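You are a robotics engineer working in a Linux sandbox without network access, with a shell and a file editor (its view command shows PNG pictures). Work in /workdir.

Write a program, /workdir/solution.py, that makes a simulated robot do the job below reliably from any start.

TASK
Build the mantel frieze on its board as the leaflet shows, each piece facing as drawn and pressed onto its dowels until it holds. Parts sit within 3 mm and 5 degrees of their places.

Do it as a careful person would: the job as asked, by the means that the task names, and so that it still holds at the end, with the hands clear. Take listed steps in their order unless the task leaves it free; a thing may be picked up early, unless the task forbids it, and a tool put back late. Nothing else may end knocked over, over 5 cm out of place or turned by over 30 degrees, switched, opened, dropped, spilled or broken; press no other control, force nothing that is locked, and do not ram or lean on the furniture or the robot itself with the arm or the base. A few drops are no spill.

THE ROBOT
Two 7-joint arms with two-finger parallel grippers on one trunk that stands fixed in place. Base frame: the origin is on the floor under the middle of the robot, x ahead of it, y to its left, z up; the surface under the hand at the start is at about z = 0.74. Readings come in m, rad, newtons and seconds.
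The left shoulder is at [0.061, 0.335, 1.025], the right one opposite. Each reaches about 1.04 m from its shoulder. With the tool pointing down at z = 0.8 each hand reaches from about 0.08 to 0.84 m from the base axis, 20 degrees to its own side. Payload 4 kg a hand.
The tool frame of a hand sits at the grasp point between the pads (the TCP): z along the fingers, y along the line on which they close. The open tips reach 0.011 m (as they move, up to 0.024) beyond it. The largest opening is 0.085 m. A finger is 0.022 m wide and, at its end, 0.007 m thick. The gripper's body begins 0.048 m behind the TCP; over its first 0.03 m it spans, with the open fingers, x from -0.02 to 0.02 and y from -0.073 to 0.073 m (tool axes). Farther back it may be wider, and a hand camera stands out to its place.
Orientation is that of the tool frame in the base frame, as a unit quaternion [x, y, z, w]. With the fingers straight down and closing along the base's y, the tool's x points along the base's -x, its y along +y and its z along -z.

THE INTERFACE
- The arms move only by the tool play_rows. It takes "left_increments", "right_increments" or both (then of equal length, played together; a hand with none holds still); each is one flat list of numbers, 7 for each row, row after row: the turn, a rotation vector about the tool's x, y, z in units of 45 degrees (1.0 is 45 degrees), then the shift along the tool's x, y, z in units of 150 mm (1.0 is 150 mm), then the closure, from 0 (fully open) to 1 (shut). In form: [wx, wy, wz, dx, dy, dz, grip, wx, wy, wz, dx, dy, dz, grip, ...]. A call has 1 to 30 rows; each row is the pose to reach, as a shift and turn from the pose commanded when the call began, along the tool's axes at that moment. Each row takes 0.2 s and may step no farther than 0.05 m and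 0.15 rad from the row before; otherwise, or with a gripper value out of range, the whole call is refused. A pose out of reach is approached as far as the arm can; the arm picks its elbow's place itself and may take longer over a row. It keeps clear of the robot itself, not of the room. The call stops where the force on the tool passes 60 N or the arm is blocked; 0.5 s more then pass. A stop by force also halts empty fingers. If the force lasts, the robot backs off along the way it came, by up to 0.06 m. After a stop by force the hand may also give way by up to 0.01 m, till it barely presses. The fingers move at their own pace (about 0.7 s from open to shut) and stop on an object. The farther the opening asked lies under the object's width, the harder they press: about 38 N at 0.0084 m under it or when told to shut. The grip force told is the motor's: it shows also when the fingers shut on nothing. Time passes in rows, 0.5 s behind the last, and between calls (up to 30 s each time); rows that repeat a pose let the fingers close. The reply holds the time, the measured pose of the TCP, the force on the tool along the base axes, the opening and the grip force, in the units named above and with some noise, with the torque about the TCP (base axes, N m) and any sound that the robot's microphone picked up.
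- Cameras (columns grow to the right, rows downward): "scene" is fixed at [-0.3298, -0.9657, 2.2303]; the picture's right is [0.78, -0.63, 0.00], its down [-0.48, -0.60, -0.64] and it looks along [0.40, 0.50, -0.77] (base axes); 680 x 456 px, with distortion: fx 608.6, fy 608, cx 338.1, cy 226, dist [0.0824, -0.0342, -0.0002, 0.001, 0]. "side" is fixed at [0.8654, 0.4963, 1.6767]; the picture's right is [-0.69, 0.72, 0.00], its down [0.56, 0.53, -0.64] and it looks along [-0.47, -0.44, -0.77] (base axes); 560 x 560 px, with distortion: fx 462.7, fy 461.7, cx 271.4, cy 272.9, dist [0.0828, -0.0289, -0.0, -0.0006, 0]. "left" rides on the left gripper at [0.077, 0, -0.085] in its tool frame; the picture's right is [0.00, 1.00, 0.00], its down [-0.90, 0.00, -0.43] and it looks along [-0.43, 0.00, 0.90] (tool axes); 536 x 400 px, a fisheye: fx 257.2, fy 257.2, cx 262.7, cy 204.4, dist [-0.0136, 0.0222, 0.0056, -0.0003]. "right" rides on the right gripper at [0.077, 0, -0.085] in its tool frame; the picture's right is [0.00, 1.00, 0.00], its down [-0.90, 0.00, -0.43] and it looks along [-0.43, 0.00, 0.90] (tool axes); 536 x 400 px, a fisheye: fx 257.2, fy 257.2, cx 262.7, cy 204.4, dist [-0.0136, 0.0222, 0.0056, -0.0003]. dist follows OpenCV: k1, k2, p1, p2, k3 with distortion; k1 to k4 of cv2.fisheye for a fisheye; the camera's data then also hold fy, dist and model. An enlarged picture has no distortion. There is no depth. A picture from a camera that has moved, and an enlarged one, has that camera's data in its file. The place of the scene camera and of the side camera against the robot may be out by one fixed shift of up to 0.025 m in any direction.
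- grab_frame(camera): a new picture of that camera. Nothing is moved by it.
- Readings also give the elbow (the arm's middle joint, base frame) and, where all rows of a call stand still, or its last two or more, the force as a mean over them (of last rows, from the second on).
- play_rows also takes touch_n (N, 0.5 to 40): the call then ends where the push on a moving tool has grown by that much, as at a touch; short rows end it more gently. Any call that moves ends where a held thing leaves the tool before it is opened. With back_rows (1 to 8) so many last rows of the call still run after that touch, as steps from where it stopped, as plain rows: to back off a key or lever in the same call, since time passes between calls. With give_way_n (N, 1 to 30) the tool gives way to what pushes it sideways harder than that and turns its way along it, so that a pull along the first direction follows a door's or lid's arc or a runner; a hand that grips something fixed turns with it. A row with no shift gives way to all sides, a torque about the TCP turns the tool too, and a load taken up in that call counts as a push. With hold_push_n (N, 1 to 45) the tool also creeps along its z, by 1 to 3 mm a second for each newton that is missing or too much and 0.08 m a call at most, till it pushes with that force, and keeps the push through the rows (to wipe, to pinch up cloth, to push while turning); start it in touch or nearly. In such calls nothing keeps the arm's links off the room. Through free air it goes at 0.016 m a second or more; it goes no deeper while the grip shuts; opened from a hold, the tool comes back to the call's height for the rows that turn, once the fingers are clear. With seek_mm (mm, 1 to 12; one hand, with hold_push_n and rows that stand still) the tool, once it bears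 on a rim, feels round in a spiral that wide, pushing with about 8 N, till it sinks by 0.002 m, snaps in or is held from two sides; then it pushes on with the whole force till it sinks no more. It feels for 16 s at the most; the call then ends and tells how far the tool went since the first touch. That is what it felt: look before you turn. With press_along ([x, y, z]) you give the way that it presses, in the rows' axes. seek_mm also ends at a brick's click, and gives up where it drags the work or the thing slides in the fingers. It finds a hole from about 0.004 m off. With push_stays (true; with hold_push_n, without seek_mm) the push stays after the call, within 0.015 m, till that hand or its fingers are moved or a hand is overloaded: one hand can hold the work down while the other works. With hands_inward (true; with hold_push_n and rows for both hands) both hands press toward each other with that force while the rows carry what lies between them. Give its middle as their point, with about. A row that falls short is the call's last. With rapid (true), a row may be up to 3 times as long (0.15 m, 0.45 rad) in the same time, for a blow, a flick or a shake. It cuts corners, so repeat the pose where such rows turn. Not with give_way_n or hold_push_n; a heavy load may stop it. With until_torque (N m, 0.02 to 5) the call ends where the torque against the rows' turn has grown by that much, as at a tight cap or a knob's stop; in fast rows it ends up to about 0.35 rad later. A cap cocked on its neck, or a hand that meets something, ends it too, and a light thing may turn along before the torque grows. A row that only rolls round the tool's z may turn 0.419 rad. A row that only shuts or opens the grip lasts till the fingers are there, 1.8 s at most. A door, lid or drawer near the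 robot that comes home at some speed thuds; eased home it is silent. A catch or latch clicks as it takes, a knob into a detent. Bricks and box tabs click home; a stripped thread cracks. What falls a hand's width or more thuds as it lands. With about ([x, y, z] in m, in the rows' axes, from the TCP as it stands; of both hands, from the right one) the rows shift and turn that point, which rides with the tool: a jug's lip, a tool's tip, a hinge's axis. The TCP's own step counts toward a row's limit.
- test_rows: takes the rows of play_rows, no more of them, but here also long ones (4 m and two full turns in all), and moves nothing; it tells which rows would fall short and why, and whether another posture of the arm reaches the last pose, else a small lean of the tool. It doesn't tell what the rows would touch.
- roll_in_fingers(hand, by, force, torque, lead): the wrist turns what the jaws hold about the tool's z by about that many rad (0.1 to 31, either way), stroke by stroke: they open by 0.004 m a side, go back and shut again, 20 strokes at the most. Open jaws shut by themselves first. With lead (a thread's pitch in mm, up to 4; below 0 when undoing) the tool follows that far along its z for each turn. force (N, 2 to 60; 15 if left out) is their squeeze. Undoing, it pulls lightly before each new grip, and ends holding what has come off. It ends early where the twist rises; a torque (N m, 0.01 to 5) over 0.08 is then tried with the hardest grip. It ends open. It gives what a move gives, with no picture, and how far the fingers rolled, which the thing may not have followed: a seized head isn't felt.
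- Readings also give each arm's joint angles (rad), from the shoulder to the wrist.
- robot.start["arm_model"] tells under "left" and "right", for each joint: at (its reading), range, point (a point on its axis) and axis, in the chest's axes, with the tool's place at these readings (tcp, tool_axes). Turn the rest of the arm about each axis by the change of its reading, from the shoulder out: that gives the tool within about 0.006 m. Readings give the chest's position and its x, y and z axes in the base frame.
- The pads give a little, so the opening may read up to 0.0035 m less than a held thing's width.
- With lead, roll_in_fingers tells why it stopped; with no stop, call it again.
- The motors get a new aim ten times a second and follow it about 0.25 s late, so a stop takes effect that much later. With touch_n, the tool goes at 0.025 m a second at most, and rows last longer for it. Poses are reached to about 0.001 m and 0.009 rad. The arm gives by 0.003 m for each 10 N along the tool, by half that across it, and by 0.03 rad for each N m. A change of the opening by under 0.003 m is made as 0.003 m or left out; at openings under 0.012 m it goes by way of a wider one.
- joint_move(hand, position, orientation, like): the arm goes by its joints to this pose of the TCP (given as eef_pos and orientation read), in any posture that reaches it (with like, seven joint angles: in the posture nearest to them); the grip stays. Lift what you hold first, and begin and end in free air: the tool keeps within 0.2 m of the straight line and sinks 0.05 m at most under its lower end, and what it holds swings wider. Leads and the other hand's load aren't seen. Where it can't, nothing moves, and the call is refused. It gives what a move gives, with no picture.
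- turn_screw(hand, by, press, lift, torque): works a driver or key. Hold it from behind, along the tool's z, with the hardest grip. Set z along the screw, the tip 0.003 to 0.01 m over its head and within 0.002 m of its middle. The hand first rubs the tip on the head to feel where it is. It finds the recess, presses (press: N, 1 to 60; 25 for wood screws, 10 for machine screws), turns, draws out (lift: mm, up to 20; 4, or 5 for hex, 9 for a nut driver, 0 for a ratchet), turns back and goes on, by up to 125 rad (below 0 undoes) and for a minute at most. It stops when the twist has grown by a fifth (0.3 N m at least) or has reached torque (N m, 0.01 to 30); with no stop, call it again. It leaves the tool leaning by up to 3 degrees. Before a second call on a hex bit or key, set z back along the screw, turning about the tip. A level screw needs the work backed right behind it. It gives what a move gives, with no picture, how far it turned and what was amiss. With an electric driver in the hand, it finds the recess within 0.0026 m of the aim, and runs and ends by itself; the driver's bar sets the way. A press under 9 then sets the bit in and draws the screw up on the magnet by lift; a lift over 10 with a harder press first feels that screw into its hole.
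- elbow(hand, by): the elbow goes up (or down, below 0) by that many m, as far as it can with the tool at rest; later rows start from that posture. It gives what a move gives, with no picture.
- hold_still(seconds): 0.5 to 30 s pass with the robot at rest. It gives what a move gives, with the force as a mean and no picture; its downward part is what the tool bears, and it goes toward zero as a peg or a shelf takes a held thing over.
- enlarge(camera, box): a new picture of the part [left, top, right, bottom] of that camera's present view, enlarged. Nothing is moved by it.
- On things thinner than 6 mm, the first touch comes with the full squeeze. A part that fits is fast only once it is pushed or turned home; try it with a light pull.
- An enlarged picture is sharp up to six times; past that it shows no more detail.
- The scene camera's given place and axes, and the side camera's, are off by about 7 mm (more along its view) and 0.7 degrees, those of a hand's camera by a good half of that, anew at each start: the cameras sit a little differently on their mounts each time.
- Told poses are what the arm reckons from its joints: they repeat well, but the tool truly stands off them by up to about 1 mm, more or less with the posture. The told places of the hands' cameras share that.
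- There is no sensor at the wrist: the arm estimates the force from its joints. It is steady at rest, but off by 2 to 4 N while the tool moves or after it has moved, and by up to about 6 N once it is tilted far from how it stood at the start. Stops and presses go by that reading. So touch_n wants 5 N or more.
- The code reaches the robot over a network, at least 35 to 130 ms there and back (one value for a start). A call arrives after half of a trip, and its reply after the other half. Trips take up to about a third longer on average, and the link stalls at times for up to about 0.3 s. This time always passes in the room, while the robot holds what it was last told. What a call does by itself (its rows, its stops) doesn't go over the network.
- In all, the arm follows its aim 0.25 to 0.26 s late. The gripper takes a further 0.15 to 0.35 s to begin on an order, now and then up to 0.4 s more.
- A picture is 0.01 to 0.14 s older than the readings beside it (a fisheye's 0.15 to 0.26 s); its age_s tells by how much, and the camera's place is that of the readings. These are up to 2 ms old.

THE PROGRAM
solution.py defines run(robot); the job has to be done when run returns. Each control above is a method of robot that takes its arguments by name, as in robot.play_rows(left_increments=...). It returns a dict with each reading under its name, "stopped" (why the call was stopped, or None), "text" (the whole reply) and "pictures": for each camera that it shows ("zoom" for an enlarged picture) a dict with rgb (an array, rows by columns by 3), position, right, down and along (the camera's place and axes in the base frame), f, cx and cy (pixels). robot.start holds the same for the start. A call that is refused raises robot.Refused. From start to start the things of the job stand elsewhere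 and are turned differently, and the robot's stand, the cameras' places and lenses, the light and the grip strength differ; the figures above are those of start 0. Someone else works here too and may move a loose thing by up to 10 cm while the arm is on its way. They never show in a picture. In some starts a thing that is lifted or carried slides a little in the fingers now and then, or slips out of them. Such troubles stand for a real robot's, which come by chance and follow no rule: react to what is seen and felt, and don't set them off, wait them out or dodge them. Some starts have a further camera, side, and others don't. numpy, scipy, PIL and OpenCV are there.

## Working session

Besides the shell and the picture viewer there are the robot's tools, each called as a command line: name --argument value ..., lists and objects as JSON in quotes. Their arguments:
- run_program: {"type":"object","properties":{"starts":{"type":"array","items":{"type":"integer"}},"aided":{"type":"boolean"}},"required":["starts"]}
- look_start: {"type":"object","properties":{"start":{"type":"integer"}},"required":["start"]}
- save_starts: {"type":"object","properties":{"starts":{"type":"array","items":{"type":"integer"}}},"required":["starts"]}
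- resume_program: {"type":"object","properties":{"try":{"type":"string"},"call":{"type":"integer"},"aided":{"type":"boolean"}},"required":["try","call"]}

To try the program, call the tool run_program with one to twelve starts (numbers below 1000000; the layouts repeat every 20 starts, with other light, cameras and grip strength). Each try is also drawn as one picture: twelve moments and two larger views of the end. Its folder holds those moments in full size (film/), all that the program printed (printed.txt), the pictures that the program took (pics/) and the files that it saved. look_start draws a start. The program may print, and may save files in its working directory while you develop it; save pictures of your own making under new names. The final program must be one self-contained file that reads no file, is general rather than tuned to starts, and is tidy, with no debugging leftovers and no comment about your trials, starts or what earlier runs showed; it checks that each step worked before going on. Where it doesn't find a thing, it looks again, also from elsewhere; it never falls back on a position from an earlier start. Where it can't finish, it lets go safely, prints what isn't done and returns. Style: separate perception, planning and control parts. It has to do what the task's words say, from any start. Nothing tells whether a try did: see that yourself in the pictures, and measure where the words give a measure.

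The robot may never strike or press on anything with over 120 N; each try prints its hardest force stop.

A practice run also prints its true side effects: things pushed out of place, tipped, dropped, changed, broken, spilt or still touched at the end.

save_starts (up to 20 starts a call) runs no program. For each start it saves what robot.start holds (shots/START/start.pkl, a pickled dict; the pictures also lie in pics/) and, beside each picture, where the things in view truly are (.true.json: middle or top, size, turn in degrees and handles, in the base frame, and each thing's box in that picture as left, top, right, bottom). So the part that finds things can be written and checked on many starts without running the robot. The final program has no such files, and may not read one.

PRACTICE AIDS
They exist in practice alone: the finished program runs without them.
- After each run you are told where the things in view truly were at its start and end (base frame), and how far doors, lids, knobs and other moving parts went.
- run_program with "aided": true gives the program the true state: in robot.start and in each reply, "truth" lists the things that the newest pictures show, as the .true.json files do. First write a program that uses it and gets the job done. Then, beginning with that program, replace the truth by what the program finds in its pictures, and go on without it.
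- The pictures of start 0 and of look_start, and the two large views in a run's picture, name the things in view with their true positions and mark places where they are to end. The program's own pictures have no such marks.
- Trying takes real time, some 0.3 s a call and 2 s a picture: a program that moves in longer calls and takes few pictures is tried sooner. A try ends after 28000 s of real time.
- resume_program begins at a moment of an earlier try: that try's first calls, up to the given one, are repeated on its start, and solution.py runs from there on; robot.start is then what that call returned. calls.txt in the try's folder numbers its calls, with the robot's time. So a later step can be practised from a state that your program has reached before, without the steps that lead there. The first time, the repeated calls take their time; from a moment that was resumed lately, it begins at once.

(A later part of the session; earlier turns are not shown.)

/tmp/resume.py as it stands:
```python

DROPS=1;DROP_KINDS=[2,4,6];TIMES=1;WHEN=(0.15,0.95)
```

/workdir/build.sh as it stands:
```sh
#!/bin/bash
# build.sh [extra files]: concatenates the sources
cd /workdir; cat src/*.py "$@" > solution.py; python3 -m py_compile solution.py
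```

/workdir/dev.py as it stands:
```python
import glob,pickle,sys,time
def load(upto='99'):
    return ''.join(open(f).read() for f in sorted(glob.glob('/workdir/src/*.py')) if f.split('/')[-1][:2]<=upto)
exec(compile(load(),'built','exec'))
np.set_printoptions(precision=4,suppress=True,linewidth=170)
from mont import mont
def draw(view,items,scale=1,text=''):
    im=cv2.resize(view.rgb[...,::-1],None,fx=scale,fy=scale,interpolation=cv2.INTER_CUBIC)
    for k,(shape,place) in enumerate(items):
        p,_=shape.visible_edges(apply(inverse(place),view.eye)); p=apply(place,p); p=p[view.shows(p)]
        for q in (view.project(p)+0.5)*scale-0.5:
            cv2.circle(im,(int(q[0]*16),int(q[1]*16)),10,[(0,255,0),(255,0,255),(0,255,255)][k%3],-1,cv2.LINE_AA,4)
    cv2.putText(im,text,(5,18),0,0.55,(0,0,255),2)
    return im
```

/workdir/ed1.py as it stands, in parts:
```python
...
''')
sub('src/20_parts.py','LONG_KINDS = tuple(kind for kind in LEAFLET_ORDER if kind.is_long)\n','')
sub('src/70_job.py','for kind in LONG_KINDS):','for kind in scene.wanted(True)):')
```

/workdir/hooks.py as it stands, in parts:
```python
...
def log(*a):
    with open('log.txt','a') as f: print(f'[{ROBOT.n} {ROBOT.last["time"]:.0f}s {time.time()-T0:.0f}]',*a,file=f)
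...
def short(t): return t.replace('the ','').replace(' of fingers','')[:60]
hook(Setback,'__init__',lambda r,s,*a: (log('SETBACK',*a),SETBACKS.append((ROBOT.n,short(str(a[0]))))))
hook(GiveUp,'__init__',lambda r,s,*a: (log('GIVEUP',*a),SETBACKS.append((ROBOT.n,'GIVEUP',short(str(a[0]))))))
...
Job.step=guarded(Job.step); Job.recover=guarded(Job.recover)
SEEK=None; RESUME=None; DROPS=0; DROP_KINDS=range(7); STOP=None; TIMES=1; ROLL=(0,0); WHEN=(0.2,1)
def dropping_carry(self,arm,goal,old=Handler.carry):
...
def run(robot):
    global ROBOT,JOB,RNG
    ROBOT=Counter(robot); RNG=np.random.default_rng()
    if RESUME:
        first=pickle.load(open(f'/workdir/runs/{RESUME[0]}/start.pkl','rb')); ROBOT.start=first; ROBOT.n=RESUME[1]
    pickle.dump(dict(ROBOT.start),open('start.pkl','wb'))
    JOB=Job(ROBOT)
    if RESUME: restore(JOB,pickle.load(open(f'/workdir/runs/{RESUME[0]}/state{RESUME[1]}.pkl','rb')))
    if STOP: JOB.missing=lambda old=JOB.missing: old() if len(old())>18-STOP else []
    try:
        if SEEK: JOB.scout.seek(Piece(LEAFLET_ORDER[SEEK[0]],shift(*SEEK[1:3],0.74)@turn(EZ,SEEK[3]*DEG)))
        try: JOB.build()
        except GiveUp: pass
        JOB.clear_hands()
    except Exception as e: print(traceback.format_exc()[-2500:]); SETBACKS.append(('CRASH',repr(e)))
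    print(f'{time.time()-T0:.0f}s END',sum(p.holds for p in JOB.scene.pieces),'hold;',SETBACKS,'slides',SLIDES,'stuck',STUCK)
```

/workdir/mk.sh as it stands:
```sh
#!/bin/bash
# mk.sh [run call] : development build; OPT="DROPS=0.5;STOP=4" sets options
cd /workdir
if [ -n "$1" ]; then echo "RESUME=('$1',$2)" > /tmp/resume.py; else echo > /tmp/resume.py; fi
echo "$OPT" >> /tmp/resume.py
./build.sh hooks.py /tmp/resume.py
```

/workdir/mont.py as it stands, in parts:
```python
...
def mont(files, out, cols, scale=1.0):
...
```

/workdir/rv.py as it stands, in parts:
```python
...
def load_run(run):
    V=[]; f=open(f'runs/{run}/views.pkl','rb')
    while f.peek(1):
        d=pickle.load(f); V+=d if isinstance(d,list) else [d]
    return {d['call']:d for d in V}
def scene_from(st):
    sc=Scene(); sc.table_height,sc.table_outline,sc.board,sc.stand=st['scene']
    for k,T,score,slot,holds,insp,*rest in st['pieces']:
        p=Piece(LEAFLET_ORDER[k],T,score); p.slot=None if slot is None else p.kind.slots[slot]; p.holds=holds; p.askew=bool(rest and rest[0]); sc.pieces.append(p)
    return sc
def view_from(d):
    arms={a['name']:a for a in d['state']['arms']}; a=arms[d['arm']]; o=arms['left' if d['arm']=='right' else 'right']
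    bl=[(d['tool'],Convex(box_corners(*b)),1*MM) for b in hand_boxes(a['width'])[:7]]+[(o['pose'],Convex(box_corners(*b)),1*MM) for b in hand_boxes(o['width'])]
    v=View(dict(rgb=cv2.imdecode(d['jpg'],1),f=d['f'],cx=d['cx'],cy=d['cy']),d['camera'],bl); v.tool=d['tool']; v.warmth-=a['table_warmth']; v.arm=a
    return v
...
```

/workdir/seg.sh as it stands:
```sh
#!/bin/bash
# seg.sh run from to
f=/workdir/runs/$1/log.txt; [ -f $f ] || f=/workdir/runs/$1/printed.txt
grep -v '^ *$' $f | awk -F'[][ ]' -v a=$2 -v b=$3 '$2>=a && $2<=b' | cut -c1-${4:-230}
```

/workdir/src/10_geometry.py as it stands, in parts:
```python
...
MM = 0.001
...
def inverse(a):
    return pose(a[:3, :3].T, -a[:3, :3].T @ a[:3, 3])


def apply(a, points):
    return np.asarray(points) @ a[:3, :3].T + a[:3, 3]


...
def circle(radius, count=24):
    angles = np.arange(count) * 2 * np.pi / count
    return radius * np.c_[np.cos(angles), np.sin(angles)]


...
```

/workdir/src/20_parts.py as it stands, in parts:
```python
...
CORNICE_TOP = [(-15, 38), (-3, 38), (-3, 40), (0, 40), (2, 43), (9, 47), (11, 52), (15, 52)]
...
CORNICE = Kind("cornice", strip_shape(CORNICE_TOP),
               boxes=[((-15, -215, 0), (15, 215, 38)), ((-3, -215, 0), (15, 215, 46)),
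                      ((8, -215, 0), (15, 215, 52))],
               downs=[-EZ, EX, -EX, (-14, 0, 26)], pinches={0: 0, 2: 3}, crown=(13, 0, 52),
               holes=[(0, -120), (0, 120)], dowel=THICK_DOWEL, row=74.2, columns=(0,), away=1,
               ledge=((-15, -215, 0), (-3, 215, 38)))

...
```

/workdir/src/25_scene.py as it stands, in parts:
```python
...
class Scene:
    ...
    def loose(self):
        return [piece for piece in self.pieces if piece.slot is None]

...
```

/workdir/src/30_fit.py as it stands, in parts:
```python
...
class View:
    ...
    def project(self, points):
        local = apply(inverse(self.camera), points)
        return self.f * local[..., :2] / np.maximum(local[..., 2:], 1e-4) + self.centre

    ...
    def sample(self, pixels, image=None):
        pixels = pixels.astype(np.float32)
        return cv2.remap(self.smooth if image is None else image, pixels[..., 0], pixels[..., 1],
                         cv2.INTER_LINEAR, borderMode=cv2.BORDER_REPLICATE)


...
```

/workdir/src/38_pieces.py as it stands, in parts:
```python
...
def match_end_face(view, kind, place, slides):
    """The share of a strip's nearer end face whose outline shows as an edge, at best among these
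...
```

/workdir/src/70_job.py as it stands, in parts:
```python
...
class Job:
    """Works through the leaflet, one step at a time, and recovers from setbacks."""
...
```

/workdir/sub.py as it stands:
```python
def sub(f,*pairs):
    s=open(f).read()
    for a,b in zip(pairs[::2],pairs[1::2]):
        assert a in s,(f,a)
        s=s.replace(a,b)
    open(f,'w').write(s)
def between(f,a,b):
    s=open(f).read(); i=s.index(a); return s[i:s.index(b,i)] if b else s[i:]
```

View /workdir/v/a.png

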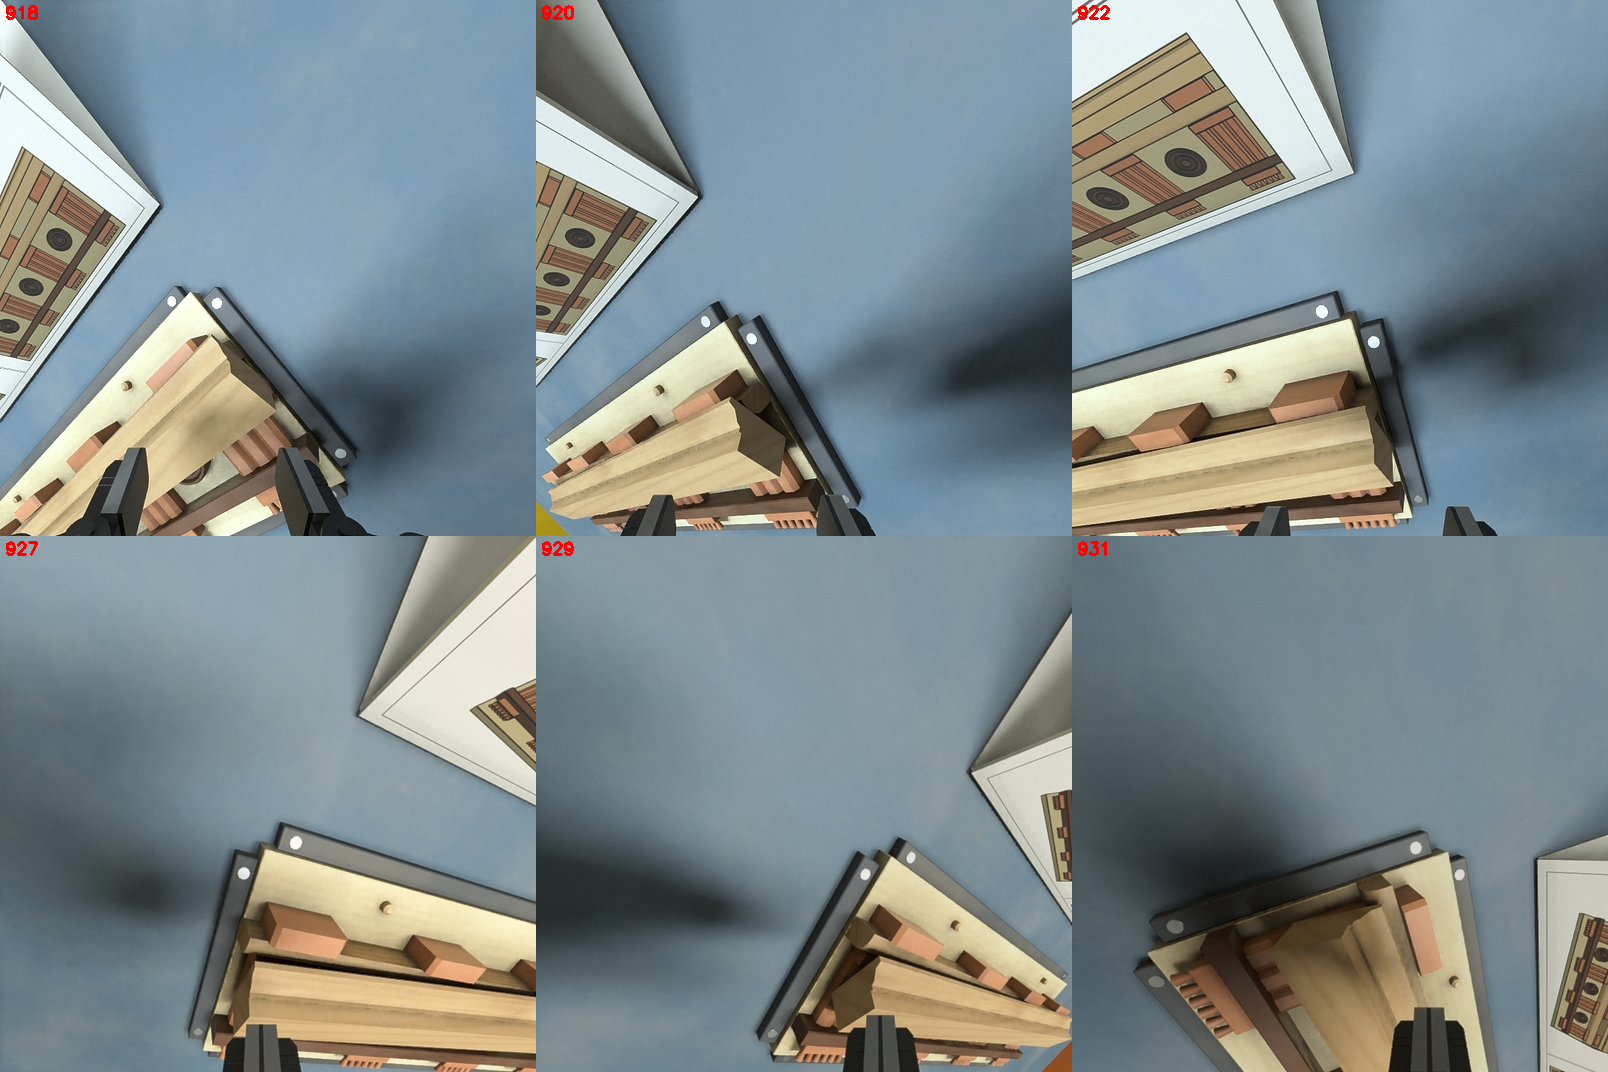

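```bash
cd /workdir; for r in 60 62 63 66 67 68 69; do grep -A4 "checkpoint cornice" runs/032_start$r/log.txt | grep -E "checkpoint|refresh|MOVE" | head -3 | cut -c1-130 | tr '\n' ' '; echo $r; done; OPT="DROPS=1;DROP_KINDS=[6];TIMES=3;WHEN=(0.2,0.6)" ./mk.sh 032_start60 $(grep "checkpoint cornice" runs/032_start60/log.txt | head -1 | sed 's/^\[\([0-9]*\).*/\1/'); tail -2 solution.py
```

```text
[668 1295s 860] == checkpoint cornice [670 1298s 863] refresh [0, 0, 0, 0, 0, 0, 1] corn0(0.419,-0.051,-0) 1.94 [674 1313s 873] MOVE cornice right w30 tilt 0/0 to [ 0.633 -0.05   0.758] slot q [-0.333  0.742  0.19 ] 60
[705 1361s 903] == checkpoint cornice [709 1373s 910] refresh [0, 0, 0, 0, 0, 0, 1] corn0(0.629,0.357,-60) 1.47 [713 1388s 916] MOVE cornice left w30 tilt 8/8 to [ 0.633 -0.052  0.758] slot q [ 0.499  0.71  -0.574] 62
[650 1265s 809] == checkpoint cornice [655 1280s 818] refresh [0, 0, 0, 0, 0, 0, 1] corn0(0.369,0.051,-0) 1.73 [658 1287s 822] MOVE cornice left w30 tilt 0/0 to [0.584 0.049 0.758] slot q [-1.627  1.557 -1.354] 63
[751 1450s 942] == checkpoint cornice [756 1462s 949] refresh [0, 0, 0, 0, 0, 0, 1] corn0(0.565,-0.023,2) 1.41 [758 1468s 951] MOVE cornice left w30 tilt 45/45 to [ 0.784 -0.     0.758] slot q [-0.81   0.284 -0.026] 66
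[687 1297s 882] == checkpoint cornice [689 1300s 887] refresh [0, 0, 0, 0, 0, 0, 1] corn0(0.368,0.040,-2) 1.46 [693 1315s 893] MOVE cornice left w30 tilt 0/0 to [ 0.584 -0.001  0.759] slot q [-0.14   0.735  0.374] 67
[762 1557s 1133] == checkpoint cornice [764 1561s 1136] refresh [0, 0, 0, 0, 0, 0, 1] corn0(0.520,0.094,1) 1.46 [766 1567s 1139] MOVE cornice left w30 tilt 8/8 to [0.734 0.099 0.759] slot q [-1.152  1.178 -0.796] 68
[762 1487s 989] == checkpoint cornice [766 1500s 995] refresh [0, 0, 0, 0, 0, 0, 1] corn0(0.619,0.442,-60) 1.78 [771 1516s 1001] MOVE cornice left w30 tilt 0/0 to [0.634 0.05  0.758] slot q [-1.271  0.36  -0.661] 69
RESUME=('032_start60',668)
DROPS=1;DROP_KINDS=[6];TIMES=3;WHEN=(0.2,0.6)
```

resume_program --try "032_start60" --call 668

```text
start 60: the program ran to its end; ended at 4495 s after 1110 calls; force stops 0; side effects: none; picture: runs/039_start60/film.png
truly, at the start (base frame, m): grooved block middle [0.431, 0.452, 0.748], turned 136.0 degrees; grooved block middle [0.504, 0.3, 0.748], turned -140.0 degrees; grooved block middle [0.604, 0.337, 0.748], turned 129.0 degrees; grooved block middle [0.641, 0.247, 0.748], turned 71.0 degrees; round rosette middle [0.4, 0.275, 0.747], turned -64.0 degrees; round rosette middle [0.327, 0.229, 0.747], turned 8.0 degrees; round rosette middle [0.354, 0.353, 0.747], turned -95.0 degrees; dark flat band middle [0.314, -0.102, 0.751], turned -86.0 degrees; toothed strip middle [0.403, -0.549, 0.748], turned -167.0 degrees; toothed strip middle [0.606, -0.428, 0.748], turned 157.0 degrees; toothed strip middle [0.514, -0.381, 0.748], turned 69.0 degrees; toothed strip middle [0.509, -0.468, 0.748], turned 102.0 degrees; rounded moulding middle [0.364, -0.044, 0.753],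 turned -89.0 degrees; tall block middle [0.71, -0.381, 0.747], turned 68.0 degrees; tall block middle [0.415, -0.344, 0.747], turned 162.0 degrees; tall block middle [0.403, -0.448, 0.747], turned -140.0 degrees
truly, at the end (base frame, m): grooved block middle [0.552, -0.23, 0.767], turned -90.0 degrees; grooved block middle [0.552, -0.11, 0.767], turned -90.0 degrees; grooved block middle [0.552, 0.01, 0.767], turned -90.0 degrees; grooved block middle [0.552, 0.13, 0.767], turned -90.0 degrees; round rosette middle [0.552, -0.05, 0.765], turned -63.0 degrees; round rosette middle [0.552, -0.17, 0.765], turned 35.0 degrees; round rosette middle [0.552, 0.07, 0.765], turned 23.0 degrees; dark flat band middle [0.509, -0.05, 0.769], turned 90.0 degrees; toothed strip middle [0.49, -0.23, 0.766], turned -90.0 degrees; toothed strip middle [0.49, -0.11, 0.766], turned -90.0 degrees; toothed strip middle [0.49, 0.13, 0.766], turned -90.0 degrees; toothed strip middle [0.49, 0.01, 0.766], turned -90.0 degrees; rounded moulding middle [0.596, -0.05, 0.771], turned -90.0 degrees; tall block middle [0.611, -0.23, 0.775], turned 90.0 degrees; tall block middle [0.611, 0.01, 0.775], turned -90.0 degrees; tall block middle [0.611, 0.13, 0.775], turned 90.0 degrees
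2193s END 17 hold; [(684, 'TEST DROP corn'), (721, 'fingers did not close on cornice as they should'), (756, 'fingers did not close on cornice as they should'), (793, 'fingers did not close on cornice as they should'), (830, 'fingers did not close on cornice as they should'), (865, 'fingers did not close on cornice as they should'), (902, 'fingers did not close on cornice as they should'), (938, 'fingers did not close on cornice as they should'), (978, 'fingers did not close on cornice as they should'), (1018, 'fingers did not close on cornice as they should'), (1058, 'fingers did not close on cornice as they should'), (1080, 'gap -5'), (1098, 'fingers did not close on cornice as they should'), (1140, 'fingers did not close on cornice as they should'), (1176, 'fingers did not close on cornice as they should'), (1212, 'fingers did not close on cornice as they should'), (1249, 'fingers did not close on cornice as they should'), (1284, 'fingers did not close on cornice as they should'), (1321, 'fingers did not close on cornice as they should'), (1357, 'fingers did not close on cornice as they should'), (1396, 'fingers did not close on cornice as they should'), (1432, 'fingers did not close on cornice as they should'), (1468, 'fingers did not close on cornice as they should'), (1505, 'fingers did not close on cornice as they should'), (1538, 'fingers did not close on cornice as they should'), (1574, 'fingers did not close on cornice as they should'), (1613, 'fingers did not close on cornice as they should'), (1649, 'fingers did not close on cornice as they should'), (1684, 'fingers did not close on cornice as they should'), (1723, 'fingers did not close on cornice as they should'), (1763, 'fingers did not close on cornice as they should'), (1765, 'GIVEUP', 'fingers did not close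 on cornice as they should')] slides [] stuck []
```

```bash
cd /workdir; ./seg.sh 039_start60 668 765 250; python3 - <<'E'
from rv import *
R=load_run('039_start60'); cs=[c for c in R if 685<c<722]; print(cs)
ims=[]
for c in cs[:1]+cs[2:3]+cs[-2:]:
    d=R[c]; v=view_from(d); sc=scene_from(R[cs[-1]]['state']); ims.append(draw(v,[(p.kind.shape,p.pose) for p in sc.loose],text=str(c)))
mont(ims,'v/a.png',2,1)
E
```

```text
[668 1295s 452] == checkpoint cornice
[670 1301s 455] refresh [0, 0, 0, 0, 0, 0, 1] corn0(0.419,-0.051,-0) 1.84
[674 1316s 460] profile corn0(0.419,-0.051,-0) 1.84 share 1.00
[674 1316s 460] MOVE cornice right w30 tilt 0/0 to [ 0.633 -0.05   0.758] slot q [-0.321  0.742  0.209]
[677 1322s 463] track True 0.88 0.2 -1.9 0.5 -0.0 0.1 -0.1
[681 1328s 465]   picked w30.0 [-1.5 -0.7 -4.3]
[684 1333s 467] SETBACK TEST DROP corn
[689 1347s 471] refresh [0, 0, 0, 0, 0, 0, 0] 
[689 1347s 477] fresh edge corn0(0.420,-0.042,-1) 0.00
[698 1374s 557]   window [ 0.4145 -0.2574  0.7651] 0.89 0.549 412.3 -48.7 780.4 -2.4 -151.4 -0.6
[698 1374s 557] SEARCH [694, 696, 698] 6 (0.415, -0.257, 0.765) (-0.02, -1.0, -0.0) -> corn3(0.400,-0.048,-2) 0.55
[698 1374s 557] == checkpoint cornice
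[703 1419s 568] refresh [0, 0, 0, 0, 0, 0, 1] corn3(0.400,-0.047,-2) 1.12
[707 1431s 572] profile corn3(0.400,-0.047,-2) 1.12 share 1.00
[707 1431s 583] HANDOVER corn3(0.400,-0.047,-2) 1.12 ('right', 'w30/38', '510.1 -16.6 927.5 -80.2 107.4 22.8', 'holds', '0.0 -18.8 -10.7 -17.7 -17.7 -88.7', '|', '-27.1 21.6 19.0 72.7 63.7 63.7', 'to', '351.0 -18.0 755.1 0.0 90.0 -0.0')
[709 1447s 587] track True 1.00 -0.2 -2.6 -0.7 -0.1 -0.0 0.3
[713 1454s 589]   picked w30.0 [ 0.2 -1.7 -4.1]
[716 1461s 593]   held 0.97 slide 0.3 -0.2 -0.2 0.0 0.1 0.2 | at -122.4 33.5 168.8 -79.9 107.3 22.7 | 
[721 1475s 600] SETBACK the fingers did not close on the cornice as they should
[729 1498s 611]    ! stopped in row 10 (right hand): touch None
[729 1498s 611]   release 
[736 1514s 616] refresh [0, 0, 0, 0, 0, 0, 1] corn3(0.376,0.000,0) 1.10
[736 1514s 616] == checkpoint cornice
[738 1518s 618] refresh [0, 0, 0, 0, 0, 0, 1] corn3(0.376,-0.000,0) 1.11
[741 1524s 620] profile corn3(0.376,-0.000,0) 1.11 share 1.00
[741 1524s 632] HANDOVER corn3(0.376,-0.000,0) 1.11 ('left', 'w30/38', '507.2 15.5 926.6 75.5 106.1 -16.0', 'holds', '0.0 19.1 -2.1 23.5 -23.5 87.8', '|', '-27.1 -21.6 19.0 65.6 74.8 74.8', 'to', '351.0 -3.0 755.1 0.0 90.0 -0.0')
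[744 1545s 637] track True 0.99 -0.0 0.4 -0.5 -0.0 -0.0 0.0
[748 1551s 639]   picked w30.0 [-1.4 -0.1 -2.7]
[751 1557s 642]   held 0.98 slide 0.2 0.1 0.4 0.1 -0.2 -0.1 | at -125.4 65.4 167.6 75.6 106.3 -16.0 | 
[756 1569s 647] SETBACK the fingers did not close on the cornice as they should
[764 1589s 655]    ! stopped in row 10 (left hand): touch None
[764 1589s 655]   release 
[689, 694, 696, 698, 703, 707, 709, 716]
```

View /workdir/v/a.png

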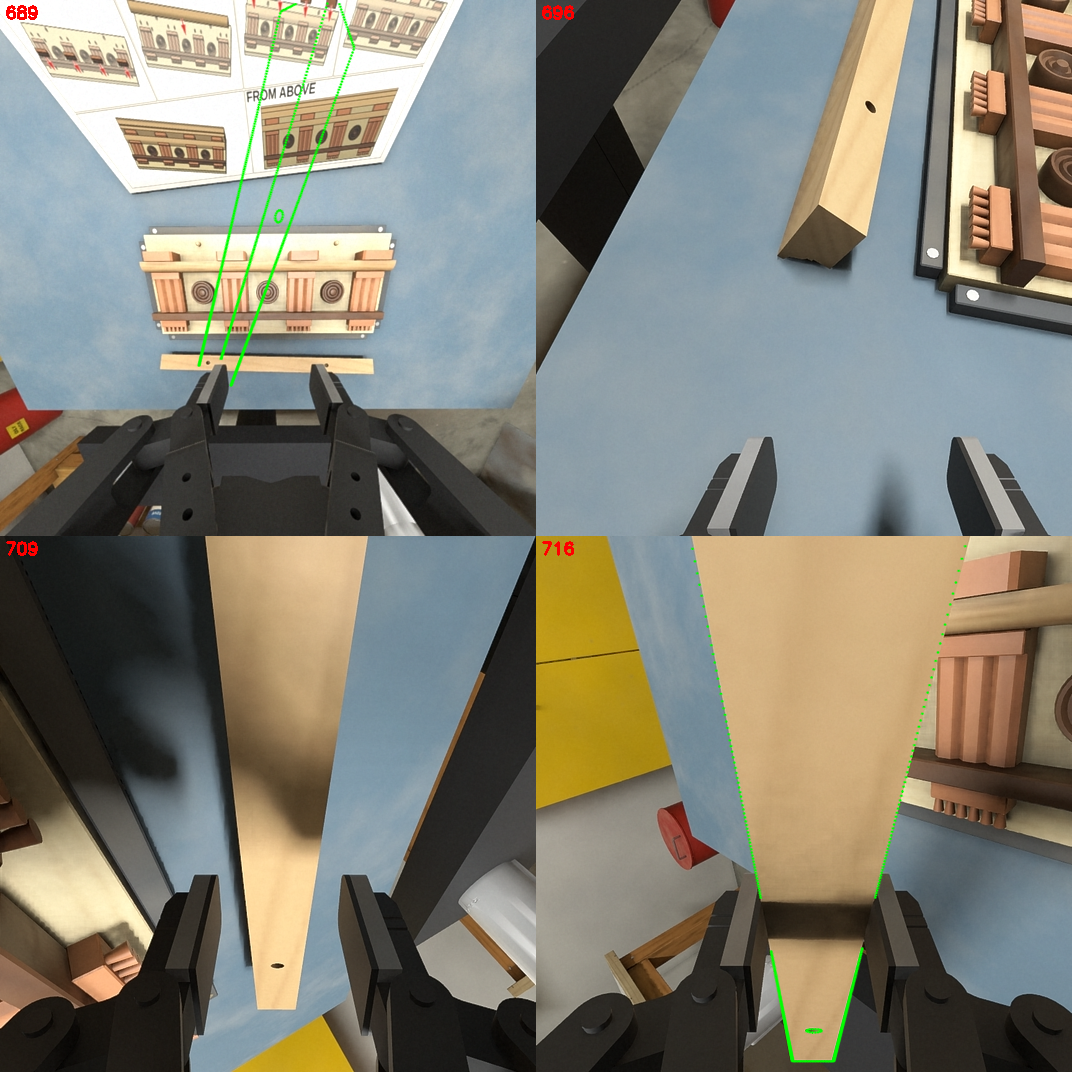

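```bash
cd /workdir; sed -n '48,58p' runs/039_start60/calls.txt | cut -c1-300; grep -n "" runs/039_start60/calls.txt | sed -n '715,725p' | cut -c1-300; ls runs/039_start60 | head -20
```

```text
48 141.0 s play_rows
49 141.1 s enlarge
50 144.9 s play_rows
51 145.0 s enlarge
52 149.3 s play_rows
53 149.4 s enlarge
54 175.2 s play_rows
55 175.3 s enlarge
56 181.5 s play_rows
57 183.5 s play_rows
58 183.6 s enlarge
715:715 1460.6 s play_rows
716:716 1460.7 s enlarge
717:717 1466.0 s play_rows
718:718 1469.8 s play_rows
719:719 1471.2 s play_rows
720:720 1473.6 s play_rows
721:721 1475.3 s play_rows
722:722 1477.0 s play_rows
723:723 1479.8 s play_rows
724:724 1480.7 s play_rows
725:725 1485.3 s play_rows
calls.txt
film
film.png
log.txt
pics
printed.txt
solution.py
start.pkl
state1035.pkl
state1075.pkl
state1115.pkl
state1156.pkl
state1189.pkl
state1228.pkl
state1264.pkl
state1300.pkl
state1337.pkl
state1373.pkl
state1412.pkl
state1447.pkl
```

```bash
cd /workdir; python3 - <<'E'
from rv import *
ims=[]
for run,c,c2 in (('039_start60',707,709),('039_start60',674,677),('039_start60',741,744),('038_start79',910,913)):
    R=load_run(run); v=view_from(R[c]); sc=scene_from(R[c2]['state']); p=sc.loose[0]
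    share,T=match_end_face(v,CORNICE,p.pose,np.array(list(itertools.product(np.arange(-8,9)*0.5*MM,repeat=3))))
    end=np.sign(apply(inverse(T),v.eye)[1])*0.215
    X,Z=np.meshgrid(np.arange(-20,20,0.1),np.arange(57,-4,-0.1)); P=apply(T,np.stack([X*MM,np.full(X.shape,end),Z*MM],-1))
    im=v.sample(v.project(P),v.rgb.astype(np.float32)); im=np.clip(im*1.4,0,255).astype(np.uint8)[...,::-1].copy()
    for x,z in CORNICE_TOP+[(-15,0),(15,0)]: cv2.circle(im,(int((x+20)*10),int((57-z)*10)),2,(0,255,0),-1)
    ims.append(im)
cv2.imwrite('v/a.png',np.hstack(ims))
E
```

```text
(no output)
```

View /workdir/v/a.png

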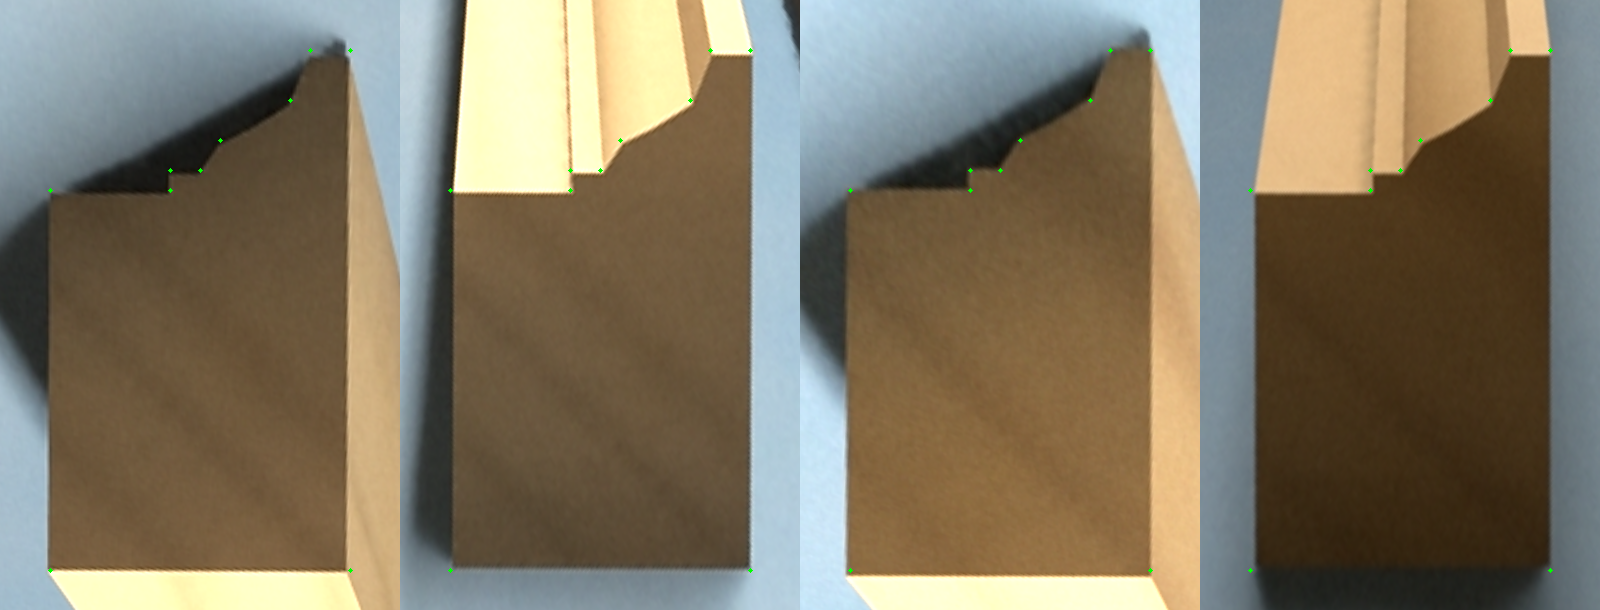

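```bash
cd /workdir; python3 - <<'E'
from sub import *
sub('hooks.py',"(log('SETBACK',*a),","(log('SETBACK',*a,[round(x.width*1e3,1) for x in JOB.body.arms]),",
"SEEK=None;","PATIENCE=None; SEEK=None;","    if STOP:","    if PATIENCE: Job.PATIENCE=PATIENCE\n    if STOP:")
E
OPT="PATIENCE=2" ./mk.sh 039_start60 736
```

```text
(no output)
```

resume_program --try "039_start60" --call 736

```text
start 60: the program ran to its end; ended at 1698 s after 69 calls; force stops 0; side effects: none; picture: runs/040_start60/film.png
truly, at the start (base frame, m): grooved block middle [0.431, 0.452, 0.748], turned 136.0 degrees; grooved block middle [0.504, 0.3, 0.748], turned -140.0 degrees; grooved block middle [0.604, 0.337, 0.748], turned 129.0 degrees; grooved block middle [0.641, 0.247, 0.748], turned 71.0 degrees; round rosette middle [0.4, 0.275, 0.747], turned -64.0 degrees; round rosette middle [0.327, 0.229, 0.747], turned 8.0 degrees; round rosette middle [0.354, 0.353, 0.747], turned -95.0 degrees; dark flat band middle [0.314, -0.102, 0.751], turned -86.0 degrees; toothed strip middle [0.403, -0.549, 0.748], turned -167.0 degrees; toothed strip middle [0.606, -0.428, 0.748], turned 157.0 degrees; toothed strip middle [0.514, -0.381, 0.748], turned 69.0 degrees; toothed strip middle [0.509, -0.468, 0.748], turned 102.0 degrees; rounded moulding middle [0.364, -0.044, 0.753], turned -89.0 degrees; tall block middle [0.71, -0.381, 0.747], turned 68.0 degrees; tall block middle [0.415, -0.344, 0.747], turned 162.0 degrees; tall block middle [0.403, -0.448, 0.747], turned -140.0 degrees
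truly, at the end (base frame, m): grooved block middle [0.552, -0.23, 0.767], turned -90.0 degrees; grooved block middle [0.552, -0.11, 0.767], turned -90.0 degrees; grooved block middle [0.552, 0.01, 0.767], turned -90.0 degrees; grooved block middle [0.552, 0.13, 0.767], turned -90.0 degrees; round rosette middle [0.552, -0.05, 0.765], turned -63.0 degrees; round rosette middle [0.552, -0.17, 0.765], turned 35.0 degrees; dark flat band middle [0.509, -0.05, 0.769], turned 90.0 degrees; toothed strip middle [0.49, -0.23, 0.766], turned -90.0 degrees; toothed strip middle [0.49, -0.11, 0.766], turned -90.0 degrees; toothed strip middle [0.49, 0.13, 0.766], turned -90.0 degrees; toothed strip middle [0.49, 0.01, 0.766], turned -90.0 degrees; rounded moulding middle [0.596, -0.05, 0.771], turned -90.0 degrees; tall block middle [0.611, -0.23, 0.775], turned 90.0 degrees; tall block middle [0.611, 0.01, 0.775], turned -90.0 degrees; tall block middle [0.611, 0.13, 0.775], turned 90.0 degrees; tall block middle [0.611, -0.11, 0.775], turned 90.0 degrees
192s END 17 hold; [(758, 'fingers did not close on cornice as they should'), (793, 'fingers did not close on cornice as they should'), (795, 'GIVEUP', 'fingers did not close on cornice as they should')] slides [] stuck []
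```

```bash
cd /workdir; ./seg.sh 040_start60 668 900 250
```

```text
[736 1514s 86] == checkpoint cornice
[738 1519s 89] refresh [0, 0, 0, 0, 0, 0, 1] corn3(0.376,-0.000,0) 1.12
[741 1526s 92] profile corn3(0.376,-0.000,0) 1.12 share 1.00
[741 1526s 103] HANDOVER corn3(0.376,-0.000,0) 1.12 ('right', 'w30/38', '510.1 -16.6 927.5 -80.2 107.4 22.8', 'holds', '0.0 -18.8 -10.7 -17.7 -17.7 -88.7', '|', '-27.1 21.6 19.0 72.7 63.7 63.7', 'to', '351.0 -3.0 755.1 0.0 90.0 -0.0')
[746 1549s 110] track True 1.00 -0.7 -2.4 -0.9 -0.1 -0.0 0.3
[750 1556s 112]   picked w30.0 [ 0.6 -0.8 -6. ]
[753 1562s 117]   held 0.98 slide 0.6 -0.2 -0.0 -0.0 -0.2 0.1 | at -122.4 34.3 169.0 -80.2 107.1 22.9 | 
[758 1577s 124] SETBACK the fingers did not close on the cornice as they should [41.5, 30.0]
[766 1600s 137]    ! stopped in row 9 (right hand): touch None
[766 1600s 137]   release 
[773 1616s 144] refresh [0, 0, 0, 0, 0, 0, 1] corn3(0.376,-0.000,0) 1.11
[773 1616s 144] == checkpoint cornice
[775 1619s 147] refresh [0, 0, 0, 0, 0, 0, 1] corn3(0.376,-0.000,0) 1.10
[778 1626s 149] profile corn3(0.376,-0.000,0) 1.10 share 1.00
[778 1626s 159] HANDOVER corn3(0.376,-0.000,0) 1.10 ('left', 'w30/38', '507.2 15.5 926.6 75.5 106.1 -16.0', 'holds', '0.0 19.1 -2.1 23.5 -23.5 87.8', '|', '-27.1 -21.6 19.0 65.6 74.8 74.8', 'to', '351.0 -3.0 755.1 0.0 90.0 -0.0')
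[781 1645s 165] track True 1.00 0.0 -0.2 -0.6 -0.1 -0.0 0.0
[785 1651s 167]   picked w30.0 [-0.8  0.  -1.8]
[788 1657s 171]   held 0.99 slide 0.5 0.1 0.4 0.1 -0.3 0.1 | at -125.0 65.9 167.8 75.8 105.9 -16.3 | 
[793 1669s 178] SETBACK the fingers did not close on the cornice as they should [30.0, 42.0]
[795 1673s 180] GIVEUP the fingers did not close on the cornice as they should
[801 1689s 189]    ! stopped in row 10 (left hand): touch None
[801 1689s 189]   release 
```

```bash
cd /workdir; python3 - <<'E'
from sub import *
sub('src/20_parts.py',"ledge=((-15, -215, 0), (-3, 215, 38)))","ledge=((-15, -215, 0), (-3, 215, 43)))")
E
OPT="PATIENCE=6" ./mk.sh 039_start60 736
```

```text
(no output)
```

resume_program --try "039_start60" --call 736

```text
start 60: the program ran to its end; ended at 2088 s after 169 calls; force stops 0; side effects: none; picture: runs/041_start60/film.png
truly, at the start (base frame, m): grooved block middle [0.431, 0.452, 0.748], turned 136.0 degrees; grooved block middle [0.504, 0.3, 0.748], turned -140.0 degrees; grooved block middle [0.604, 0.337, 0.748], turned 129.0 degrees; grooved block middle [0.641, 0.247, 0.748], turned 71.0 degrees; round rosette middle [0.4, 0.275, 0.747], turned -64.0 degrees; round rosette middle [0.327, 0.229, 0.747], turned 8.0 degrees; round rosette middle [0.354, 0.353, 0.747], turned -95.0 degrees; dark flat band middle [0.314, -0.102, 0.751], turned -86.0 degrees; toothed strip middle [0.403, -0.549, 0.748], turned -167.0 degrees; toothed strip middle [0.606, -0.428, 0.748], turned 157.0 degrees; toothed strip middle [0.514, -0.381, 0.748], turned 69.0 degrees; toothed strip middle [0.509, -0.468, 0.748], turned 102.0 degrees; rounded moulding middle [0.364, -0.044, 0.753], turned -89.0 degrees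; tall block middle [0.71, -0.381, 0.747], turned 68.0 degrees; tall block middle [0.415, -0.344, 0.747], turned 162.0 degrees; tall block middle [0.403, -0.448, 0.747], turned -140.0 degrees
truly, at the end (base frame, m): grooved block middle [0.552, -0.23, 0.767], turned -90.0 degrees; grooved block middle [0.552, -0.11, 0.767], turned -90.0 degrees; grooved block middle [0.552, 0.01, 0.767], turned -90.0 degrees; grooved block middle [0.552, 0.13, 0.767], turned -90.0 degrees; round rosette middle [0.552, -0.05, 0.765], turned -63.0 degrees; round rosette middle [0.552, -0.17, 0.765], turned 35.0 degrees; round rosette middle [0.552, 0.07, 0.765], turned 23.0 degrees; dark flat band middle [0.509, -0.05, 0.769], turned 90.0 degrees; toothed strip middle [0.49, -0.23, 0.766], turned -90.0 degrees; toothed strip middle [0.49, -0.11, 0.766], turned -90.0 degrees; toothed strip middle [0.49, 0.13, 0.766], turned -90.0 degrees; toothed strip middle [0.49, 0.01, 0.766], turned -90.0 degrees; rounded moulding middle [0.596, -0.05, 0.771], turned -90.0 degrees; tall block middle [0.611, -0.23, 0.775], turned 90.0 degrees; tall block middle [0.611, 0.01, 0.775], turned -90.0 degrees; tall block middle [0.611, 0.13, 0.775], turned 90.0 degrees
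538s END 17 hold; [(761, 'right hand did not get to its pose'), (778, 'fingers met something on their way to cornice'), (804, 'fingers met something on their way to cornice'), (827, 'fingers met something on their way to cornice'), (901, 'GIVEUP', 'cornice gets no nearer to its place')] slides [] stuck []
```

```bash
cd /workdir; ./seg.sh 041_start60 668 990 250
```

```text
[736 1514s 2] == checkpoint cornice
[738 1519s 5] refresh [0, 0, 0, 0, 0, 0, 1] corn3(0.376,-0.000,0) 1.11
[741 1526s 7] profile corn3(0.376,-0.000,0) 1.11 share 1.00
[741 1526s 18] HANDOVER corn3(0.376,-0.000,0) 1.11 ('right', 'w30/43', '510.1 -16.6 927.5 -80.2 107.4 22.8', 'holds', '0.0 -18.8 -10.7 -17.7 -17.7 -88.7', '|', '-26.5 21.5 21.5 72.7 63.7 63.7', 'to', '351.0 -3.0 755.1 0.0 90.0 -0.0')
[746 1549s 23] track True 1.00 -0.6 -2.3 -1.0 -0.1 -0.0 0.2
[750 1555s 25]   picked w30.0 [ 0.4 -1.3 -5.4]
[753 1562s 29]   held 0.98 slide 0.2 -0.2 0.4 0.1 -0.4 -0.0 | at -122.5 34.6 168.9 -80.6 107.1 23.1 | 
[758 1576s 36]   both hold 0.0424 [0.26 0.78 2.28] [ 3.82 -0.47 -6.27]
[761 1584s 41]    ! stopped in row 14 (left hand): the held thing left the tool; the commanded pose is now the measured one None
[761 1584s 41] SETBACK the right hand did not get to its pose [23.6, 37.6]
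[766 1598s 49] refresh [0, 0, 0, 0, 0, 0, 0] 
[766 1598s 55] fresh edge corn0(0.485,0.017,-124) 0.00
[772 1616s 110]   window [ 0.6633 -0.1035  0.7651] 0.90 0.360 528.9 52.3 798.6 41.8 -88.3 46.7
[772 1616s 110] SEARCH [768, 770, 772] 6 (0.663, -0.103, 0.765) (0.83, -0.56, 0.0) -> corn2(0.514,0.031,56) 0.36 ASKEW z0.797 up[ 0.99 -0.1  -0.07]
[774 1649s 121] == checkpoint cornice
[774 1649s 129] HANDOVER corn2(0.514,0.030,56) 0.36 ASKEW z0.797 up[ 0.99 -0.09 -0.07] ('right', 'w43/30', '531.6 -15.9 893.1 -15.0 -50.5 -70.1', 'holds', '8.9 -19.0 21.5 -69.3 -69.3 69.3', '|', '0.0 23.4 44.1 114.9 114.9 -22.9', 'to', '377.0 -3.0 74
[776 1663s 135] track True 0.90 0.2 -0.1 0.4 -0.2 -0.3 0.2
[778 1666s 137]    ! stopped in row 5 (right hand): touch None
[778 1666s 137] SETBACK the fingers met something on their way to the cornice [0.0, 50.8]
[783 1679s 145] refresh [0, 0, 0, 0, 0, 0, 0] 
[783 1679s 151] fresh edge corn0(0.485,0.014,-124) 0.00
[792 1706s 224]   window [ 0.6625 -0.1067  0.7651] 0.81 0.392 529.0 52.6 798.9 41.7 -88.1 46.7
[792 1706s 224] SEARCH [788, 790, 792] 6 (0.663, -0.107, 0.765) (0.83, -0.56, 0.0) -> corn2(0.515,0.031,56) 0.39 ASKEW z0.797 up[ 0.99 -0.09 -0.07]
[797 1748s 240] == checkpoint cornice
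[797 1748s 249] HANDOVER corn2(0.514,0.031,56) 0.39 ASKEW z0.797 up[ 0.99 -0.09 -0.06] ('right', 'w43/30', '510.6 -16.8 892.7 -50.5 -21.7 -98.1', 'holds', '10.2 14.6 21.5 -65.6 -74.8 74.8', '|', '0.0 -23.4 44.1 -114.9 114.9 22.9', 'to', '362.0 -3.0 7
[802 1771s 257] track True 0.94 0.0 -0.1 0.7 -0.1 -0.6 0.3
[804 1774s 258]    ! stopped in row 5 (right hand): touch None
[804 1774s 258] SETBACK the fingers met something on their way to the cornice [0.0, 50.8]
[809 1787s 267] refresh [0, 0, 0, 0, 0, 0, 0] 
[809 1787s 274] fresh edge corn0(0.484,0.016,-123) 0.00
[818 1814s 334]   window [ 0.6636 -0.1019  0.7651] 0.77 0.337 528.2 52.9 799.5 42.8 -87.9 47.5
[818 1814s 334] SEARCH [814, 816, 818] 6 (0.664, -0.102, 0.765) (0.84, -0.55, 0.0) -> corn2(0.514,0.031,57) 0.34 ASKEW z0.798 up[ 0.99 -0.09 -0.07]
[820 1848s 346] == checkpoint cornice
[820 1848s 355] HANDOVER corn2(0.514,0.031,57) 0.34 ASKEW z0.798 up[ 0.99 -0.09 -0.07] ('left', 'w43/30', '510.6 16.8 892.7 50.5 -21.7 98.1', 'holds', '10.2 -14.6 21.5 65.6 -74.8 -74.8', '|', '0.0 23.4 44.1 114.9 114.9 -22.9', 'to', '362.0 -3.0 740.1
[825 1871s 363] track True 0.89 -0.5 0.0 -0.1 0.1 -0.3 0.2
[827 1873s 364]    ! stopped in row 6 (left hand): touch None
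[827 1873s 364] SETBACK the fingers met something on their way to the cornice [50.8, 50.8]
[832 1886s 371] refresh [0, 0, 0, 0, 0, 0, 0] 
[832 1886s 378] fresh edge corn0(0.483,0.025,-130) 0.00
[838 1905s 436]   window [ 0.6476 -0.113   0.7651] 0.92 0.364 531.0 58.1 799.1 37.9 -89.8 42.3
[838 1905s 436] SEARCH [834, 836, 838] 6 (0.648, -0.113, 0.765) (0.77, -0.64, 0.0) -> corn2(0.515,0.038,51) 0.36 ASKEW z0.797 up[ 0.99 -0.09 -0.08]
[840 1939s 445] == checkpoint cornice
[840 1939s 453] HANDOVER corn2(0.514,0.038,51) 0.36 ASKEW z0.797 up[ 0.99 -0.09 -0.08] ('right', 'w52/30', '533.6 -14.1 893.1 -14.1 -49.2 -56.2', 'holds', '21.8 -12.1 26.0 61.5 -80.2 -80.2', '|', '0.0 21.4 44.1 110.4 110.4 -29.6', 'to', '362.0 27.0 7
[842 1952s 458] track True 0.97 -0.4 -0.7 0.2 -0.2 0.2 0.1
[846 1958s 461]   picked w52.0 [ 0.  -1.2 -4.1]
[849 1965s 466]   held 0.96 slide 0.0 -0.0 0.2 0.0 0.1 0.1 | at -99.7 36.5 133.3 -14.1 -49.2 -56.0 | 
[854 1977s 473]   both hold 0.03 [0.09 0.11 1.67] [ 3.86 -1.17 -6.81]
[861 1997s 487]   held 0.56 slide 0.2 0.2 -0.7 -0.0 0.1 0.2 | at -271.5 76.2 17.4 -0.0 0.4 179.9 | 
[863 2001s 489]   release 
[865 2004s 490] == checkpoint cornice
[870 2017s 496] refresh [0, 0, 0, 0, 0, 0, 1] corn0(0.362,0.027,180) 1.33
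[875 2031s 501] profile corn0(0.362,0.027,180) 1.33 share 1.00
[875 2031s 501] MOVE cornice right w30 tilt 0/0 to [ 0.633 -0.05   0.758] slot q [-0.426  0.297  0.476]
[879 2043s 506] track True 0.57 0.1 1.9 0.0 0.0 0.0 -0.0
[883 2049s 508]   picked w30.0 [-0.5 -1.7 -4.9]
[888 2062s 519]   held 0.70 slide 1.2 -0.2 0.3 -0.2 -0.5 -0.1 | at 1.6 -1.1 47.4 0.3 0.1 0.4 |  B 0.7 0.1 0.0 -0.1 0.0 -0.1 B 1.6 -0.2 0.4 0.1 0.1 -0.1
[892 2068s 524]   held 0.73 slide 0.3 -0.0 0.3 -0.0 -0.2 -0.0 | at 2.8 -0.4 9.7 0.1 -0.2 -0.1 |  B 0.7 -0.1 0.0 -0.0 0.0 -0.1 B 1.2 -0.3 0.2 0.0 0.1 -0.1
[895 2070s 527]   held 0.71 slide 0.1 -0.0 0.0 -0.1 0.1 0.0 | at -0.3 -0.4 10.8 -0.4 0.2 -0.1 |  B 0.9 -0.1 -0.1 -0.0 0.0 -0.1 B 1.2 -0.4 0.1 0.0 0.1 -0.1
[897 2073s 529]   slide   810.9:-2,-1,0
[899 2073s 532]   held 0.68 slide -0.5 0.0 -0.3 0.2 -0.3 0.2 | at 0.3 0.5 1.2 0.2 -0.2 -0.1 |  B 0.6 0.2 0.1 0.0 0.1 -0.1 B 1.2 -0.4 0.1 0.0 0.1 -0.1
[899 2073s 532]   release 
[901 2076s 533] GIVEUP the cornice gets no nearer to its place
```

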